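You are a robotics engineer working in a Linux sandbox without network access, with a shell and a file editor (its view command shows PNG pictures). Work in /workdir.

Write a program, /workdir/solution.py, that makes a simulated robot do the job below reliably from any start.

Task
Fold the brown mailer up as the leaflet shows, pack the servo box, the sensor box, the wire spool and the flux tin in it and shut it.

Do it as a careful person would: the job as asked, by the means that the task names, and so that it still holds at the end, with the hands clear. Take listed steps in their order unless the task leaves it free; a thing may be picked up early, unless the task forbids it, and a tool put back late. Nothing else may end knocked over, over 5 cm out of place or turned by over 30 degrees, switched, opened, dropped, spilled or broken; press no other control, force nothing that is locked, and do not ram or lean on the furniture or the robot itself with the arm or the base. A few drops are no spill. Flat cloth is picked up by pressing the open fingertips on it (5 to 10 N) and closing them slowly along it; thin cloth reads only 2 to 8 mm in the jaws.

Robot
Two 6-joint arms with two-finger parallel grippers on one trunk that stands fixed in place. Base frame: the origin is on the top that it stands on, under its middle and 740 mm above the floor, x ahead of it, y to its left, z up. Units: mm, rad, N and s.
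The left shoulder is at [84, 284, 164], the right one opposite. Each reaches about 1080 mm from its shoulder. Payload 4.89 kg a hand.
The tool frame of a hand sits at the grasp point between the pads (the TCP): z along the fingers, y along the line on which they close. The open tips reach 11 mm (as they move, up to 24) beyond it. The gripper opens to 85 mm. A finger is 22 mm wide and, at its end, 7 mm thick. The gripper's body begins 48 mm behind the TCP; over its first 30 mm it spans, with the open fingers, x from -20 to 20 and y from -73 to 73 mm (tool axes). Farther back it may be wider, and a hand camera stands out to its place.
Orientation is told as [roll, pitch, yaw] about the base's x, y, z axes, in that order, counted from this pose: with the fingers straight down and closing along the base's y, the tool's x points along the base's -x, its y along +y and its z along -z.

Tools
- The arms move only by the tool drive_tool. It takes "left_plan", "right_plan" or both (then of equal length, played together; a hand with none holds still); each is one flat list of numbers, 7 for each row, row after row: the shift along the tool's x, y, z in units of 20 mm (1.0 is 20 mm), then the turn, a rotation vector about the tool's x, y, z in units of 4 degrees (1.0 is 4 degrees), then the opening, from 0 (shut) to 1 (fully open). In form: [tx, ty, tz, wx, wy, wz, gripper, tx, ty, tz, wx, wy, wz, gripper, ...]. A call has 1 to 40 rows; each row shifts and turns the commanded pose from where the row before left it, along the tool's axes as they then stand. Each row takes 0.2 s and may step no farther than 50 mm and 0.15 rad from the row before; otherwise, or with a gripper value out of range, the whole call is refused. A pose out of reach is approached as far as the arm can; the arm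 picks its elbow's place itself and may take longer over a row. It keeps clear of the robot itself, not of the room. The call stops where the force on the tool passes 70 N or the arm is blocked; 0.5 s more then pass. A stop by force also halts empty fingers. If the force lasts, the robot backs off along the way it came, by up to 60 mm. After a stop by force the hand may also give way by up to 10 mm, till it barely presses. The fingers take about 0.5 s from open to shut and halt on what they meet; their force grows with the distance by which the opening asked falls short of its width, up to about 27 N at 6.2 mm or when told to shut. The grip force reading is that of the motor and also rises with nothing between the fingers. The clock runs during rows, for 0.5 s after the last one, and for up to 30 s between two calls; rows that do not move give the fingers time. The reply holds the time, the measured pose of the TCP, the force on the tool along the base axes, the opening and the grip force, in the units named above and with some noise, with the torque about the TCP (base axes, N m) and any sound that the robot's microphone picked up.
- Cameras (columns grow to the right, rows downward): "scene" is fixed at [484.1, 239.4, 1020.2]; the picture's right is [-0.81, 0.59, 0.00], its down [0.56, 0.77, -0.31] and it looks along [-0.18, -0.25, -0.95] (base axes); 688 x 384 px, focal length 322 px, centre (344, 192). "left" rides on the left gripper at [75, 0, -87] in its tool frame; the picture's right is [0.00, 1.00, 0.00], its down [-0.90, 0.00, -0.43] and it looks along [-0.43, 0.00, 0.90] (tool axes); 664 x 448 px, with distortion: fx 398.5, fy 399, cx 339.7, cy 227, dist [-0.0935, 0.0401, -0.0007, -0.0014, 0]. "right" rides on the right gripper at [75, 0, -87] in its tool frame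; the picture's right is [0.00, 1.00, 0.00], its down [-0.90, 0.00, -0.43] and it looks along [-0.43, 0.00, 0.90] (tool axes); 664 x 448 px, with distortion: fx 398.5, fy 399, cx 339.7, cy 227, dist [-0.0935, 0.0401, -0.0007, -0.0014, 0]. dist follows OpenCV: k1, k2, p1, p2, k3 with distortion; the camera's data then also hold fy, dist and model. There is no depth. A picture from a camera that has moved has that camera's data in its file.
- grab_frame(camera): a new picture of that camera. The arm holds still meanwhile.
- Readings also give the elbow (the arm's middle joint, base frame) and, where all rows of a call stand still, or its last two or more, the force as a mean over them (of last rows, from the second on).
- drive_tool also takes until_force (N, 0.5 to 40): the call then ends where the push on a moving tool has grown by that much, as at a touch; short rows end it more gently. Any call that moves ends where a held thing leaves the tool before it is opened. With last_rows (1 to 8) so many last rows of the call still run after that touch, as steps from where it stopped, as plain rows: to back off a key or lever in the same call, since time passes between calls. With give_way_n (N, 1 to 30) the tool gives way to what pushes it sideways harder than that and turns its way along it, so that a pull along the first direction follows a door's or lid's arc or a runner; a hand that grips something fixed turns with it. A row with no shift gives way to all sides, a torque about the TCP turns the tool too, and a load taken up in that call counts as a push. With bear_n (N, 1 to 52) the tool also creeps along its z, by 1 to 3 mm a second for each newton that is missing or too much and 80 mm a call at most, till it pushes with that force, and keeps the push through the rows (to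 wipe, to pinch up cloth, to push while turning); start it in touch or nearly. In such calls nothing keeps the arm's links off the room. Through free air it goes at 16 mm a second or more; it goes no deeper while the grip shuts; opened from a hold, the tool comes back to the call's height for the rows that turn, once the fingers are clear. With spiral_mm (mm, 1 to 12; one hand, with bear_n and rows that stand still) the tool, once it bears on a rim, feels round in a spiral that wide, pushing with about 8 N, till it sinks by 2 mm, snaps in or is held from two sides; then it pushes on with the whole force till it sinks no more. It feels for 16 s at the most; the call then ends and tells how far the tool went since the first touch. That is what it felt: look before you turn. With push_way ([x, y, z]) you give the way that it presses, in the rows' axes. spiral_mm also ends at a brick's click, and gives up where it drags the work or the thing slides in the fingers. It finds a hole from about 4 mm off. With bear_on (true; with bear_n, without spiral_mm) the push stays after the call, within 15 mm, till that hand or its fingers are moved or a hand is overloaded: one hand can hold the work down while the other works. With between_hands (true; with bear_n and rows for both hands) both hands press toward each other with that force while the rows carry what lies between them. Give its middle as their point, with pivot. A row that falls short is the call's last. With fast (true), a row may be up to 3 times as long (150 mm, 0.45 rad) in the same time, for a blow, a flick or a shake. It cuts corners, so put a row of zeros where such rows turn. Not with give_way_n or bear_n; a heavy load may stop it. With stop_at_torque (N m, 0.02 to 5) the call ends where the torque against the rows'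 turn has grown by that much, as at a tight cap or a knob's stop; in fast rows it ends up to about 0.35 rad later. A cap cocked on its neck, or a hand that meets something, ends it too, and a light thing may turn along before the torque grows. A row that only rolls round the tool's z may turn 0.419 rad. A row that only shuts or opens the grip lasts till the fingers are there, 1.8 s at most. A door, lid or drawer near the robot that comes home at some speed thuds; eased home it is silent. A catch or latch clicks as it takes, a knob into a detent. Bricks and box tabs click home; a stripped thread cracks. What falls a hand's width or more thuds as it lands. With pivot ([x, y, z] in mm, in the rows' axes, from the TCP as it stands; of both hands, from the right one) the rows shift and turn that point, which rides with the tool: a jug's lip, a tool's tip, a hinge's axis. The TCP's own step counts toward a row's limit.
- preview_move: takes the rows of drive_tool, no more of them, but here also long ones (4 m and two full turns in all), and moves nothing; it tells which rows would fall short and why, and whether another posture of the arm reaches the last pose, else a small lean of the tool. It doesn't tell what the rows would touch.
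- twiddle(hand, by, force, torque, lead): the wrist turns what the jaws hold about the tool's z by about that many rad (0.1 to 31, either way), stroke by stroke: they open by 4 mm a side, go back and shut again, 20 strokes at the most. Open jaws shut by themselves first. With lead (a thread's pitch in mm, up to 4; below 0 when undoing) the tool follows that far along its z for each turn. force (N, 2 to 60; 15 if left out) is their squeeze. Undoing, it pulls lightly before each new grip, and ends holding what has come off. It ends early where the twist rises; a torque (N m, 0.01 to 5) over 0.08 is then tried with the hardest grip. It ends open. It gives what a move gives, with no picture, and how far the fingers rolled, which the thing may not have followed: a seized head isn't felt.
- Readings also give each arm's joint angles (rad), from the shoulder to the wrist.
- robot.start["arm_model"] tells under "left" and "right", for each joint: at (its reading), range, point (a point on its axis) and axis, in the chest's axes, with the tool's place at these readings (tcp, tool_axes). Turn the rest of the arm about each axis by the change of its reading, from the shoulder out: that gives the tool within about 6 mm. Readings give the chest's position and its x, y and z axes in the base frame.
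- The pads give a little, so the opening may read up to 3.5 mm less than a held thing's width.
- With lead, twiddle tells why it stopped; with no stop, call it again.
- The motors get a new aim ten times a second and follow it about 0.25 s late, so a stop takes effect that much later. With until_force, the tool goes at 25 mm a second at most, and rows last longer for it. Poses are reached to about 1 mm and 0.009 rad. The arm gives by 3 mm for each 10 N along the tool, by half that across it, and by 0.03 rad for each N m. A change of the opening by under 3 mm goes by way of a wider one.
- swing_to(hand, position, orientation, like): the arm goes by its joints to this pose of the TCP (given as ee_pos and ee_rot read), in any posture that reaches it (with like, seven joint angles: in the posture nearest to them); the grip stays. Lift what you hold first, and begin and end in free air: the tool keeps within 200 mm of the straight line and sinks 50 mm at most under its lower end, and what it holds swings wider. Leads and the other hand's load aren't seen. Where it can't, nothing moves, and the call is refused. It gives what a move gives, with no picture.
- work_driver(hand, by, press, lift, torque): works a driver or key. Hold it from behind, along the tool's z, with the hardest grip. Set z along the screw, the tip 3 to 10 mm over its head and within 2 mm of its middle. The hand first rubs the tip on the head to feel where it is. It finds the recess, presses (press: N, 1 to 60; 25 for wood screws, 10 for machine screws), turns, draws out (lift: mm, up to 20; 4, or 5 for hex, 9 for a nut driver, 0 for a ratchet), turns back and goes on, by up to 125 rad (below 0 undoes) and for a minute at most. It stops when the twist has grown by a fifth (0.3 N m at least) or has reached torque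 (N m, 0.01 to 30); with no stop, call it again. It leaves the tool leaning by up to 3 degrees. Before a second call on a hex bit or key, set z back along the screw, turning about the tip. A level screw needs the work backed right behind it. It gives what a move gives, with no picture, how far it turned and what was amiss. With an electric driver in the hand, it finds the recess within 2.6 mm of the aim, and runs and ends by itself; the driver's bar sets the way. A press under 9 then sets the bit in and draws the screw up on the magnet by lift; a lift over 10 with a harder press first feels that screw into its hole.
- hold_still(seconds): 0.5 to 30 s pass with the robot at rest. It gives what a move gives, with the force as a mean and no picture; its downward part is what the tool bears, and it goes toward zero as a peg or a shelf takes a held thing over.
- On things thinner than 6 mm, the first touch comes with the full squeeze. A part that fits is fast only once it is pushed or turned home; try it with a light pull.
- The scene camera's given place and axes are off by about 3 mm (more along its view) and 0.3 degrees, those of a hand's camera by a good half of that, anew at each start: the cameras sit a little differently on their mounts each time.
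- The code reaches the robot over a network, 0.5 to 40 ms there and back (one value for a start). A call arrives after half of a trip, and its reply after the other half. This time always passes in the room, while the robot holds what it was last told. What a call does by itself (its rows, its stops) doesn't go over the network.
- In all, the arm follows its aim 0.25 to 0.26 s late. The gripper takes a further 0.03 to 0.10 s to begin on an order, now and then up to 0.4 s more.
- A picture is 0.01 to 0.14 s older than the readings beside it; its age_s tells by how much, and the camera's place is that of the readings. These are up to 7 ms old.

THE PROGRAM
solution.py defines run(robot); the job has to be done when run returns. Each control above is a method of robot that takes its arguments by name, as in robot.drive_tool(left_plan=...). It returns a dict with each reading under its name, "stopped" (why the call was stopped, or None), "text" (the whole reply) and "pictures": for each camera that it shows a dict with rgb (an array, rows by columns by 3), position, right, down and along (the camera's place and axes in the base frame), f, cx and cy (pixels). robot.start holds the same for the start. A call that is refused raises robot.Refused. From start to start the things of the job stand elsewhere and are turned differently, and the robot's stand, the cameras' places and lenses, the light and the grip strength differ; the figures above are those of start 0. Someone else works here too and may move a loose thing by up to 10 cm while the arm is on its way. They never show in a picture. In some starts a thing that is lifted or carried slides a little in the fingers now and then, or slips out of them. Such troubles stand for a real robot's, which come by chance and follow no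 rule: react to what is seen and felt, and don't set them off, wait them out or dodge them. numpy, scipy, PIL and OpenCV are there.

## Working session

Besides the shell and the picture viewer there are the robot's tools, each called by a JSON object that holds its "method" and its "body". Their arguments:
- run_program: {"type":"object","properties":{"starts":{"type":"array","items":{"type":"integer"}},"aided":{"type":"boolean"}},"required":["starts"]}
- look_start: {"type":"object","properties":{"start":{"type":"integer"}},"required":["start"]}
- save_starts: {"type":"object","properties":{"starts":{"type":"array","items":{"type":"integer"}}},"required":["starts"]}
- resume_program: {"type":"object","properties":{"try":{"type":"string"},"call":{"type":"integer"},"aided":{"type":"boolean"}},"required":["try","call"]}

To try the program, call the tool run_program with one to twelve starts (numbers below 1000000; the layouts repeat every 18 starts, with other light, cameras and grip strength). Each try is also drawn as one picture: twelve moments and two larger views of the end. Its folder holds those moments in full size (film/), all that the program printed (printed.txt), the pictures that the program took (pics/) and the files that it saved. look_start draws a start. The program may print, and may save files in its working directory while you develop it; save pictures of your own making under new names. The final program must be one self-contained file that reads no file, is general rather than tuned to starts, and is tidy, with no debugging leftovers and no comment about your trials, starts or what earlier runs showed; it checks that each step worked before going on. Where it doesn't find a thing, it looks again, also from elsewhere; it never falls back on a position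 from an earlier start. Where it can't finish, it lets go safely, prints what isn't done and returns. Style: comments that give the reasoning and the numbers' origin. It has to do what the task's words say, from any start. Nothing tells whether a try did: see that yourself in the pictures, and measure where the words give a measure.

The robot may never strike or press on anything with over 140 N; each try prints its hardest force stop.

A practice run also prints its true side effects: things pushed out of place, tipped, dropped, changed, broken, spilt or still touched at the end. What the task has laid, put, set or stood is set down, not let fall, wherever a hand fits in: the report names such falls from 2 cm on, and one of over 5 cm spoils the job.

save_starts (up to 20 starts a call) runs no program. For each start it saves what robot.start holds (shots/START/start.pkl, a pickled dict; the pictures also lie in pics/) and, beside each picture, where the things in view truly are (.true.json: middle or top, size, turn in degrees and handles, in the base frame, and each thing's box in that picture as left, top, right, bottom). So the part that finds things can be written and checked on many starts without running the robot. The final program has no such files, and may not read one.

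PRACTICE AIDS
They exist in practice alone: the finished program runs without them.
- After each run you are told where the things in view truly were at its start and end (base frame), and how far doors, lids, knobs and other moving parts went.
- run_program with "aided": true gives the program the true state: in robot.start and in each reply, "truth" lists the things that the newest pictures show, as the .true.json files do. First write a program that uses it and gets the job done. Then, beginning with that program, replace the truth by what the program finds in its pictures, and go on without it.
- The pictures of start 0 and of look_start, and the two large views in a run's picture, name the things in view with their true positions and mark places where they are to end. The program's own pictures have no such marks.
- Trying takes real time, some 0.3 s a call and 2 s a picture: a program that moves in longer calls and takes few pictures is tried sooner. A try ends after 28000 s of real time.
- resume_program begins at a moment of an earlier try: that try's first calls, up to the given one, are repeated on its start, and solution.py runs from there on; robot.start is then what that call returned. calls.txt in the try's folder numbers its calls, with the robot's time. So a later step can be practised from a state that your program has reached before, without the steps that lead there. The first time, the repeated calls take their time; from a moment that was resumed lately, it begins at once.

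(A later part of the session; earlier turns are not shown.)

```bash
cd /workdir; ls; cat build.sh; wc -l src/*.py; cat runs/047_start37/log.txt | tail -30
```

```text
__pycache__
build.sh
dev
geo.py
lg.sh
pics
runs
shots
solution.py
src
start0
tab.py
tri.py
#!/bin/sh
# build.sh            -> final single file
# build.sh STOP_T OVERRIDE [extra.py] -> with the logging harness
cd /workdir
if [ -n "$1" ]; then (cat src/*.py; echo "STOP_T,OVERRIDE,RUN=$1,$2,None"; cat dev/h.py; [ -n "$3" ] && cat dev/$3) > solution.py
else cat src/*.py > solution.py; fi; python3 -m py_compile solution.py
    68 src/10_math.py
   143 src/20_arm.py
   155 src/30_mailer.py
   185 src/40_plan.py
   115 src/50_robot.py
    95 src/52_view.py
   131 src/54_room.py
   316 src/56_fit.py
   102 src/58_things.py
   622 src/60_moves.py
    80 src/65_places.py
    89 src/70_bench.py
   241 src/72_look.py
   404 src/74_work.py
   263 src/80_job.py
  3009 total
[11 t802] (the left arm has no free way)
[13 t810]       judge [13] right match 0.86 stray 0.00 sig [0.9 1.2 0.3] [] 0.1s
[13 t810]     look err [-0.4  4.5  0.2]  BAD
[13 t810] CRASH Traceback (most recent call last):
  File "solution.py", line 3124, in run
    try: (RUN or _run)(spy)
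         ~~~~~~~~~~~~~^^^^^
  File "solution.py", line 3140, in RUN
    job.fold(lambda F:[] if latched(F,s) else job.side_steps(F))
    ~~~~~~~~^^^^^^^^^^^^^^^^^^^^^^^^^^^^^^^^^^^^^^^^^^^^^^^^^^^^
  File "solution.py", line 2902, in fold
    hand, move = self.prepare(step.task)
                 ~~~~~~~~~~~~^^^^^^^^^^^
  File "solution.py", line 3059, in <lambda>
    old=getattr(cls,name); setattr(cls,name,lambda *a,**k:g(old,*a,**k))
                                                          ~^^^^^^^^^^^^
  File "solution.py", line 3119, in _
    h,m=old(b,task); o=b.holding and b.holding[1]
        ~~~^^^^^^^^
  File "solution.py", line 2502, in prepare
    self.take_hold(OTHER[hand], hold)
    ~~~~~~~~~~~~~~^^^^^^^^^^^^^^^^^^^
  File "solution.py", line 2386, in take_hold
    self.travel(hand, *hold.poses(self.mailer, entering=True)[0], hold.opening)
    ~~~~~~~~~~~^^^^^^^^^^^^^^^^^^^^^^^^^^^^^^^^^^^^^^^^^^^^^^^^^^^^^^^^^^^^^^^^
  File "solution.py", line 2057, in travel
    raise NoWay(f"the {hand} arm has no free way")
<run_path>.NoWay: the left arm has no free way

[13 t810] END cpu 45 real 105 9163 2
```

```bash
cd /workdir; cat dev/h.py; cat src/80_job.py
```

```text
# ======== dev harness
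import time, pickle, traceback, builtins, os, resource
np.set_printoptions(precision=1,suppress=True,linewidth=220)
TN={'front':'front wall','back':'back wall','lid':'lid','tuck':'tuck flap'}
for s_,w_ in ((1,'right'),(-1,'left')):
    for a_,b_ in (('front ear','front ear'),('back ear','back ear'),('wing','lid wing'),('outer','outer wall'),('top','wall top'),('inner','inner wall')): TN[a_,s_]=w_+' '+b_
SHORT={k:(k if isinstance(k,str) else ''.join(w[0] for w in k[0].split())+'+-'[k[1]<0]) for k in TN}
class Enough(BaseException): pass
class Spy:
    def __init__(s,robot):
        s.r=robot; s.start=robot.start; s.Refused=robot.Refused; s.T={}; s.seen=set(); s.note(robot.start); s.b=None; s.n=0; s.told={}; s.h='left'; s.t=robot.start['time']; s.f=open('rows.txt','w')
    def note(s,l):
        s.seen=set()
        for t in l.get('truth',[]): s.T[t['name']]=t; s.seen.add(t['name'])
        return l
    def folds(s): return ' '.join('%s=%d'%(SHORT[k],s.T['brown mailer '+n]['now']) for k,n in TN.items() if 'brown mailer '+n in s.T and s.told.get(k,0)!=round(s.T['brown mailer '+n]['now']) and not s.told.update({k:round(s.T['brown mailer '+n]['now'])}))
    def __getattr__(s,name):
        f=getattr(s.r,name)
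        def g(**k):
            if s.t>STOP_T: raise Enough()
            l=s.note(f(**k)); s.n+=1; s.t=l.get('time',s.t)
            if name=='preview_move' and 'fall short' in l['text']: print('    PREVIEW',l['text'][:400].replace('\n',' '))
            if name in('drive_tool','hold_still'):
                h=s.h='left' if 'left_plan' in k else 'right' if 'right_plan' in k else s.h; m=s.b.mailer or Mailer(0,0,0); t=s.T.get('brown mailer',{})
                F=np.array(l.get(h+'_mean force',l[h+'_force']))
                builtins.print(' #%d %s t%.0f'%(s.n,h[0],l['time']),m.from_base(np.array(l[h+'_ee_pos'])),'F',F@m.axes,'w%.1f'%l[h+'_gripper_width'],s.folds(),'H',np.array(l[OTHER[h]+'_force'])@m.axes,m.from_base(np.array(t.get('centre',[0,0,0])))[:2],'%.0f'%wrap(t.get('yaw',0)-m.yaw),t.get('tilt') or '',(l['stopped'] or '')[:110],[x for x in l['text'].split('\n') if 'lick' in x or 'hear' in x or 'thud' in x] or '',file=s.f,flush=True)
            return l
        return g
_run=run
def run(robot):
    global print
    f=open('log.txt','w'); spy=Spy(robot); recs=[]; t0=time.time()
    def print(*a):
        for o in (f,spy.f): builtins.print('[%d t%.0f]'%(spy.n,spy.t),*a,file=o,flush=True)
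    def true_mailer(b):
        t=spy.T.get('brown mailer')
        return t and Mailer(t['centre'][0],t['centre'][1],t['yaw'],{**b.mailer.folds,**{k:spy.T['brown mailer '+n]['now'] for k,n in TN.items() if 'brown mailer '+n in spy.seen}})
    def compare(b,tag,names=()):
        m=true_mailer(b)
        if not m: return print('   ',tag,b.mailer.place,' '.join('%s=%.0f'%(SHORT[k],b.mailer.folds[k]) for k in names))
        e=np.r_[m.from_base(b.mailer.origin)[:2],wrap(b.mailer.yaw-m.yaw)]; d={k:b.mailer.folds[k]-m.folds[k] for k in TN}
        fast=[k for k in held_fast(m.folds) if k in held_fast(b.mailer.folds)]
        bad=length(e[:2])>4 or abs(e[2])>2.5 or any(abs(d[k])>10 for k in TN if k not in fast)
        print('   ',tag,'err',e,' '.join('%s=%.0f(%+.0f)'%(SHORT[k],m.folds[k],d[k]) for k in TN if k in names or abs(d[k])>4 and k not in fast),'BAD' if bad else '')
        if bad and OVERRIDE: b.adopt(state_of(m))
    def wrap_method(cls,name):
        def deco(g):
            old=getattr(cls,name); setattr(cls,name,lambda *a,**k:g(old,*a,**k))
        return deco
    @wrap_method(Lookout,'__init__')
    def _(old,b,r): spy.b=b; b.mailer=None; old(b,r)
    @wrap_method(Lookout,'view')
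    def _(old,b,camera,picture=None):
        v=old(b,camera,picture); B=[b.arms.balls(h) for h in HANDS]
        v.rec=dict(call=0 if picture else spy.n,camera=camera,balls=np.vstack([B[0][0],B[1][0]]).astype('f4'),radii=np.r_[B[0][1],B[1][1]].astype('f4'),mount=b.mounts[camera].copy(),truth=[spy.T[n] for n in spy.seen],leaflet=b.leaflet and b.leaflet.corners(),board=b.board and b.board.corners(4),pose=b.arms.pose(camera) if camera!='scene' else None)
        recs.append(('view',v.rec)); return v
    @wrap_method(Lookout,'judge')
    def _(old,b,views,guesses,limits,spread):
        t=time.process_time(); fit=old(b,views,guesses,limits,spread); m=true_mailer(b)
        recs.append(('judge',dict(views=[v.rec for v in views],guesses=guesses,limits=limits,spread=spread,state=fit.state,truth=m and state_of(m))))
        print('      judge',[v.rec['call'] for v in views],views[-1].camera,'match %.2f stray %.2f'%(fit.match,stray_share(views,fit.state)),'sig',fit.sigma[:3],[round(float(fit.sigma[SLOT[n]]),1) for n in limits],'%.1fs'%(time.process_time()-t)); return fit
    @wrap_method(Lookout,'look')
    def _(old,b,outcomes=({},),limits=None,**k):
        try: old(b,outcomes,limits,**k)
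        except Trouble as e:
            print('    LOOK FAILED',e)
            if not OVERRIDE: raise
        compare(b,'look',list(limits or ()))
    @wrap_method(Lookout,'glance')
    def _(old,b,hand):
        was=b.mailer.place
        prior=state_of(b.mailer)
        try: return old(b,hand)
        finally:
            m=true_mailer(b); recs.append(('glance',dict(view=[r for k,r in recs if k=='view'][-1],prior=prior,truth=m and state_of(m))))
            compare(b,'glance %s moved %s'%(last_match[0],b.mailer.place-was))
    global borne_out
    last_match=['']; old_borne=borne_out
    def borne_out(views,fit,match): last_match[0]='m%.2f s%.2f'%(fit.match,stray_share(views,fit.state)); return old_borne(views,fit,match)
    @wrap_method(Lookout,'find_room')
    def _(old,b,views,margin):
        r=old(b,views,margin); T=spy.T; ax=lambda s:np.degrees(np.arctan2(s.axes[1,0],s.axes[0,0]))
        tr=lambda key:[(np.array(t['centre'][:2]),t['yaw']) for n,t in T.items() if key in n and 'centre' in t][:1]
        print('    room',r,'table',b.room.table.origin[:2],'%.0f'%ax(b.room.table),'leaflet',(b.leaflet.origin+96*heading(ax(b.leaflet)+90))[:2],'%.0f'%ax(b.leaflet),tr('leaflet'),'board',b.board.origin[:2],'%.0f'%ax(b.board),tr('board'),'blank',b.mailer.place); return r
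    @wrap_method(Lookout,'calibrate')
    def _(old,b):
        old(b); print('    mounts',*[np.round(b.mounts[h]*[1,1,1,10,10,10],1) for h in HANDS]); compare(b,'calibrated')
    @wrap_method(Lookout,'note_things')
    def _(old,b,view,things=None,enough=SEEN):
        found=old(b,view,things,enough); out=[]
        for t in things or b.things:
            T=spy.T.get(t.name)
            if t in found: out.append('%s %s'%(t.name[:4],'%s/%s'%(t.place,t.foot) if not T else np.r_[t.place[:2]-T['centre'][:2],0 if t.round else wrap(t.place[2]-T['yaw'],180),t.foot+t.height/2-T['centre'][2]]))
            elif things: out.append(t.name[:4]+' MISSED')
            if things and T and t.foot==CARD: out.append('in box at %s %.0f'%(true_mailer(b).from_base(np.array(T['centre'])),wrap(T['yaw']-b.mailer.yaw,180)))
        print('    things',view.rec['call'],view.camera,*out); return found
    @wrap_method(Thing,'slide_in')
    def _(old,t,view,p,R):
        r=old(t,view,p,R); T=spy.T.get(t.name); print('    slide_in',r,T and (np.array(T['centre'])-p)@R); return r
    @wrap_method(Lookout,'might_be')
    def _(old,b,a): n=spy.n; r=old(b,a); print('    might_be',r,'calls',spy.n-n); return r
    @wrap_method(Worker,'slide')
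    def _(old,b,h,g,c): print('  slide',h,'clamp' if g.clamps else 'drag',c[0],c[-1],len(c)); old(b,h,g,c)
    @wrap_method(Worker,'bring_out')
    def _(old,b,t): was=t.place; old(b,t); print('  brought out',was,t.place,b.grasp[1:])
    @wrap_method(Worker,'prepare')
    def _(old,b,task):
        h,m=old(b,task); o=b.holding and b.holding[1]
        print('  prepared',h,m.p[2],m.R[2][:,2]*100,'hold',o and (o.p[3],o.R[3][:,2]*100),'cpu %.0f real %.0f mem %d'%(time.process_time(),time.time()-t0,resource.getrusage(0).ru_maxrss/1e3)); return h,m
    @wrap_method(Job,'stand_clear')
    def _(old,b):
        old(b); spy.grab_frame(camera='scene'); print('FINAL',' '.join('%s=%d'%(SHORT[k],spy.T['brown mailer '+n]['now']) for k,n in TN.items() if 'brown mailer '+n in spy.T))
    try: (RUN or _run)(spy)
    except Enough: print('ENOUGH')
    except Exception: print('CRASH',traceback.format_exc())
    print('END cpu %.0f real %.0f'%(time.process_time(),time.time()-t0),os.getpid(),os.cpu_count())
    pickle.dump(recs,open('recs.pkl','wb'))

# ---------------------------------------------------------------------------- the job
STARTED = 11.0  # a flap that stands this steep lets the fingertips in under its rim
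MOST_TRIES = 5
SPRUNG_LIDS = [{"lid": lid, "tuck": 70.0} for lid in (42.0, 53.0, 62.0)]  # about SET_SHARE of a right angle


class Step:
    """A piece of folding: its task, the Worker's method that carries it out, and what Lookout.look is to expect after it."""

    def __init__(self, name, make_task, action, outcomes, limits):
        self.name, self.make_task, self.action, self.outcomes, self.limits = name, make_task, action, outcomes, limits

    def task(self):
        return self.make_task()


def side_name(s):
    return "right" if s > 0 else "left"


class Job(Worker):
    """Each stage of the leaflet lists the steps that the pictures show to be still open; they are done till none is left."""

    def __init__(self, robot):
        super().__init__(robot)
        self.tries, self.rng = collections.Counter(), np.random.default_rng(2)
        self.clicked, self.lid_down = {s: False for s in SIDES}, False

    def short(self, name, angle, good, enough):
        """Whether a step is due. After two tries, less will do."""
        return angle < (good if self.tries[name] < 2 else enough)

    def pushes(self, dwell, tilt=0):
        return functools.partial(self.push, dwell=dwell, tilt=tilt)

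    def wall_steps(self, F):
        """Flat card cannot be gripped, so each wall is first started by its outermost rim."""
        def ears(wall, value):
            return {(wall + " ear", s): value for s in SIDES}

        if F["front"] < STARTED:
            yield Step("start the front wall", lambda: Task(picks(F, ["front"], [(x, -WALL_Y - WALL_HEIGHT) for x in (-55, -32, 32, 55)],
                                                                  50, 15), ON_FLOOR), self.pick, [{"front": 22}], {"front": (0, 60)})
        elif self.short("fold the front wall", F["front"], 83, 76):
            yield Step("fold the front wall", lambda: Task(front_pushes(F), ON_FLOOR), self.pushes(10),
                       [{"front": 87, **ears("front", -10)}, {}], {"front": (0, 105), **ears("front", (-35, 10))})
        if F["back"] < 28 and F["back"] + F["lid"] + F["tuck"] < STARTED:
            yield Step("start the tuck flap", lambda: Task(picks(F, ["tuck"], [(x, TUCK_END) for x in (-30, 0, 30)], 55, 15), ON_LID),
                       self.pick, [{"tuck": 23}], {"tuck": (0, 60)})
        elif F["back"] < 28:
            yield Step("raise the back wall", lambda: Task(back_raises(F), ON_FLOOR + ON_SIDE_FLAPS), self.pushes(2),
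                       [{"back": 47}, {}], {"back": (0, 75), "lid": (-10, 25), "tuck": (0, 50)})
        elif self.short("fold the back wall", F["back"], 70, 62):
            yield Step("fold the back wall", lambda: Task(back_overbends(F), lid_stops(F), ("lid", "tuck")), self.pushes(10),
                       [{"back": 80, "lid": -29, **ears("back", -7)}, {}],
                       {"back": (30, 100), "lid": (-50, 20), "tuck": (0, 50), **ears("back", (-35, 10))})

    def ear_steps(self, F):
        for s, wall in itertools.product(SIDES, ("back", "front")):
            ear, name = (wall + " ear", s), f"fold the {side_name(s)} {wall} ear"
            if self.short(name, F[ear], 79, 70):
                yield Step(name, lambda ear=ear: Task(ear_pushes(F, ear), ON_FRONT), self.pushes(10), [{ear: 87}, {}],
                           {ear: (-25, 115), wall: (F[wall] - 14, F[wall] + 6)})

    def side_steps(self, F):
        """One side is finished before the other is begun, for its double wall is what keeps the box square."""
        for s in sorted(SIDES, key=lambda s: -F["outer", s]):
            outer, top, inner = double_wall(s)[:3]
            name, caught = f"roll the {side_name(s)} side in", latched(F, -s)
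            if latched(F, s) and (self.clicked[s] or self.tries[name] >= 3):
                continue
            if F[outer] < 25 and F[top] < 25:
                yield Step(f"raise the {side_name(s)} side", lambda s=s: Task(side_raises(F, s), ON_DOUBLE_WALL[-s] if caught else ON_FRONT, tilt=s),
                           self.pushes(3, s), [{outer: 47}, {}], {outer: (0, 90)})
            else:
                moves = (side_rolls if F[top] + F[inner] < 50 else side_rerolls)({**F, "back": 90}, s)
                holds = (ON_DOUBLE_WALL[-s],) if caught else (ear_clamps(F, -s), [("back ear", -s)])
                yield Step(name, lambda moves=moves, holds=holds: Task(moves, *holds), functools.partial(self.latch, s=s),
                           [{**{panel: 90 for panel in double_wall(s)}, "back": 89}, {outer: 50, top: 42, inner: 67}, {}],
                           {outer: (20, 62), top: (32, 70), inner: (46, 90), "back": (65, 95)})
            if F[outer] > 25:
                return

    def latch(self, hand, move, s):
        self.clicked[s] = self.roll(hand, move)
        self.let_go()

    def wing_steps(self, F):
        for s in SIDES:
            wing, name = ("wing", s), f"fold the {side_name(s)} wing"
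            if F["lid"] < 30 and self.short(name, F[wing], 87, 82):
                yield Step(name, lambda s=s: Task(wing_pushes(F, s), tuck_clamps(F), ["tuck"]), self.pushes(10),
                           [{wing: 93}, {}], {wing: (-10, 130)})

    def lid_steps(self, F):
        holds = wall_top_holds(1) + wall_top_holds(-1), double_wall(1) + double_wall(-1)
        sights = [{}], {"lid": (-40, 70), "tuck": (20, 130)}
        if F["lid"] < 30 and self.short("bend the tuck flap", F["tuck"], 45, 35):
            yield Step("bend the tuck flap", lambda: Task(tuck_bends(F), *holds), functools.partial(self.bend, dwell=8),
                       [{"tuck": 58}, {}], {"tuck": (10, 110), "lid": (F["lid"] - 14, F["lid"] + 25)})
        elif not shut(F):
            yield Step("tuck the lid in", lambda: Task(lid_sweeps(F), *holds), self.shut_lid, *sights)
        elif not self.lid_down:
            yield Step("see that the lid stays down", lambda: Task(lid_presses(F)), self.check_lid, *sights)

    def shut_lid(self, hand, move):
        self.lid_down = False
        self.tuck_in(hand, move)
        self.see_lid()

    def check_lid(self, hand, move):
        self.lid_down = self.try_lid(hand, move)
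        self.see_lid()

    def see_lid(self):
        """The hands keep clear of a lid that has sprung up till they have seen that it has not."""
        self.mailer = self.mailer.folded(SPRUNG_LIDS[1])
        self.let_go()
        if not self.might_be(SPRUNG_LIDS).any():
            self.mailer = self.mailer.folded({"lid": 90.0, "tuck": 90.0})

    def next_step(self, steps, slides, mishaps):
        """The first step that the hands can do in comfort; failing that, the mailer is slid, and None is returned.
        The more often that was done already, the less comfort is asked for."""
        merits = []
        if mishaps == 3 and not slides and self.make_room(steps[0].task, elsewhere=True):
            return None
        for step in steps:
            step.task.shake(self.rng, 2 * max(mishaps, self.tries[step.name] - 1))
            merits.append((step.task.staff(self.room, self.mailer, self.holding) or [-np.inf])[0] - step.task.ideal)
            if merits[-1] > -(7 if self.mailer.folds["front"] > 70 else 12) - 4 * slides:
                return step
        if slides < 8 and any(self.make_room(step.task) for step in steps):
            return None
        if not np.nanmax(merits + [-np.inf]) > -np.inf:
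            raise NoWay(f"the hands find no way to {steps[0].name}")
        return steps[np.nanargmax(merits)]

    def recover(self, trouble):
        print(f"({trouble})")
        self.room.caution = max(self.room.caution + trouble.caution, -12.0)
        self.retreat()

    def fold(self, stage):
        slides = mishaps = 0
        while steps := list(stage(self.mailer.folds)):
            if self.tries[steps[0].name] >= MOST_TRIES:
                raise Trouble(f"{MOST_TRIES} tries to {steps[0].name} failed")
            begun = None
            try:
                step = self.next_step([step for step in steps if self.tries[step.name] < MOST_TRIES], slides, mishaps)
                slides = 0 if step else slides + 1
                if step:
                    hand, move = self.prepare(step.task)
                    print(step.name)
                    begun, self.doubted = step, False
                    self.tries[step.name] += 1
                    step.action(hand, move)
                    self.look(step.outcomes, step.limits)
                    mishaps = self.room.caution = 0
            except Trouble as trouble:
                mishaps += 1
                if mishaps > MOST_TRIES:
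                    raise
                self.recover(trouble)
                self.look(*((begun.outcomes[::-1], begun.limits) if begun else ()), place=8.0)

    def in_place(self, thing, tolerance):
        if thing.place is None:
            return False
        off = self.mailer.from_base(np.r_[thing.place[:2], 0])[:2] - thing.spot
        askew = 0 if thing.round else wrap(thing.place[2] - self.mailer.yaw, 180)
        return length(off) + abs(askew) / 3 < tolerance

    def fetch(self, thing, mishaps):
        """Bring one thing into the box, or to its spot if it is in there already."""
        task = Task(stowings(self.mailer.folds, thing), fetch_from=thing.slab().origin)

        def ways():
            """(merit, hand, move) for each hand that can both take the thing and stow it."""
            pairs = [(task.staff(self.room, self.mailer, None, [hand]), self.best_grasp(thing, thing.grips(), [hand])) for hand in HANDS]
            return [(staffing[0] + grasp.merit, *staffing[1:3]) for staffing, grasp in pairs if staffing and grasp]

        def draw_near(elsewhere):
            hands = [hand for hand in HANDS if self.best_grasp(thing, thing.grips(), [hand])] or HANDS
            if elsewhere or (task.staff(self.room, self.mailer, None, hands) or [-np.inf])[0] < task.ideal - 7:
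                self.make_room(task, hands, elsewhere)
            self.let_go()

        self.let_go()
        if thing.foot != CARD:
            draw_near(mishaps % 3 == 2)
            if (self.best_grasp(thing, thing.grips()) or [-np.inf])[0] < -4:
                self.bring_out(thing)
                draw_near(False)
        if not ways():
            raise NoWay(f"no hand can take the {thing.name} into the box")
        _, hand, move = max(ways(), key=lambda way: way[0] + self.rng.uniform(0, 5 * mishaps))
        self.clear_away(OTHER[hand], self.swept(hand, move))
        self.pick_up(thing, thing.grips(), hand)
        self.stow(hand, move, thing)
        self.doubted = False

    def put_back(self, thing):
        """A thing that is still in a hand goes back to where it was taken from."""
        with contextlib.suppress(Surprise):
            if self.arms.carrying:
                self.check_load(thing)
                self.set_down(thing)

    def pack(self, thing):
        print(f"pack the {thing.name}")
        for attempt in range(2 * MOST_TRIES):
            try:
                if thing.place is None:
                    self.search(thing)
                self.fetch(thing, attempt)
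            except Trouble as trouble:
                self.recover(trouble)
                self.put_back(thing)
                self.look(place=6.0)
                self.search(thing)
            thing.packed = self.in_place(thing, 7 + 2 * attempt)
            if thing.packed:
                self.room.caution = 0.0
                return
        raise Trouble(f"the {thing.name} does not get to its place")

    def stand_clear(self):
        self.let_go()
        for hand in HANDS:
            with contextlib.suppress(Trouble):
                self.park(hand, (self.mailer.origin[None] + BOX_HEIGHT / 2 * EZ, np.array([110.0])))

    def work(self):
        self.survey()
        for stage in (self.wall_steps, self.ear_steps, self.side_steps):
            self.fold(stage)
        for thing in self.things:
            self.pack(thing)
        self.fold(self.wing_steps)
        self.fold(self.lid_steps)
        if self.might_be([{("wing", s): 5.0} for s in SIDES]).any():
            raise Trouble("a wing of the lid may be sticking out")
        self.stand_clear()


def run(robot):
    job = Job(robot)
    try:
        job.work()
        print("The mailer is folded, packed and shut.")
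    except (Trouble, robot.Refused) as trouble:
        print(f"Not finished: {trouble}.")
        print("Not packed:", ", ".join(thing.name for thing in job.things if not thing.packed) or "nothing")
        print("The mailer is not known to be shut.")
        with contextlib.suppress(Trouble, robot.Refused):
            if job.mailer:
                job.unload()
                job.retreat()
```

```bash
cd /workdir; ./build.sh 4000 0; tail -3 solution.py; free -m; pgrep -fa python | head
```

```text
    except Exception: print('CRASH',traceback.format_exc())
    print('END cpu %.0f real %.0f'%(time.process_time(),time.time()-t0),os.getpid(),os.cpu_count())
    pickle.dump(recs,open('recs.pkl','wb'))
               total        used        free      shared  buff/cache   available
Mem:            3984         340        3672          13         192        3644
Swap:              0           0           0
```

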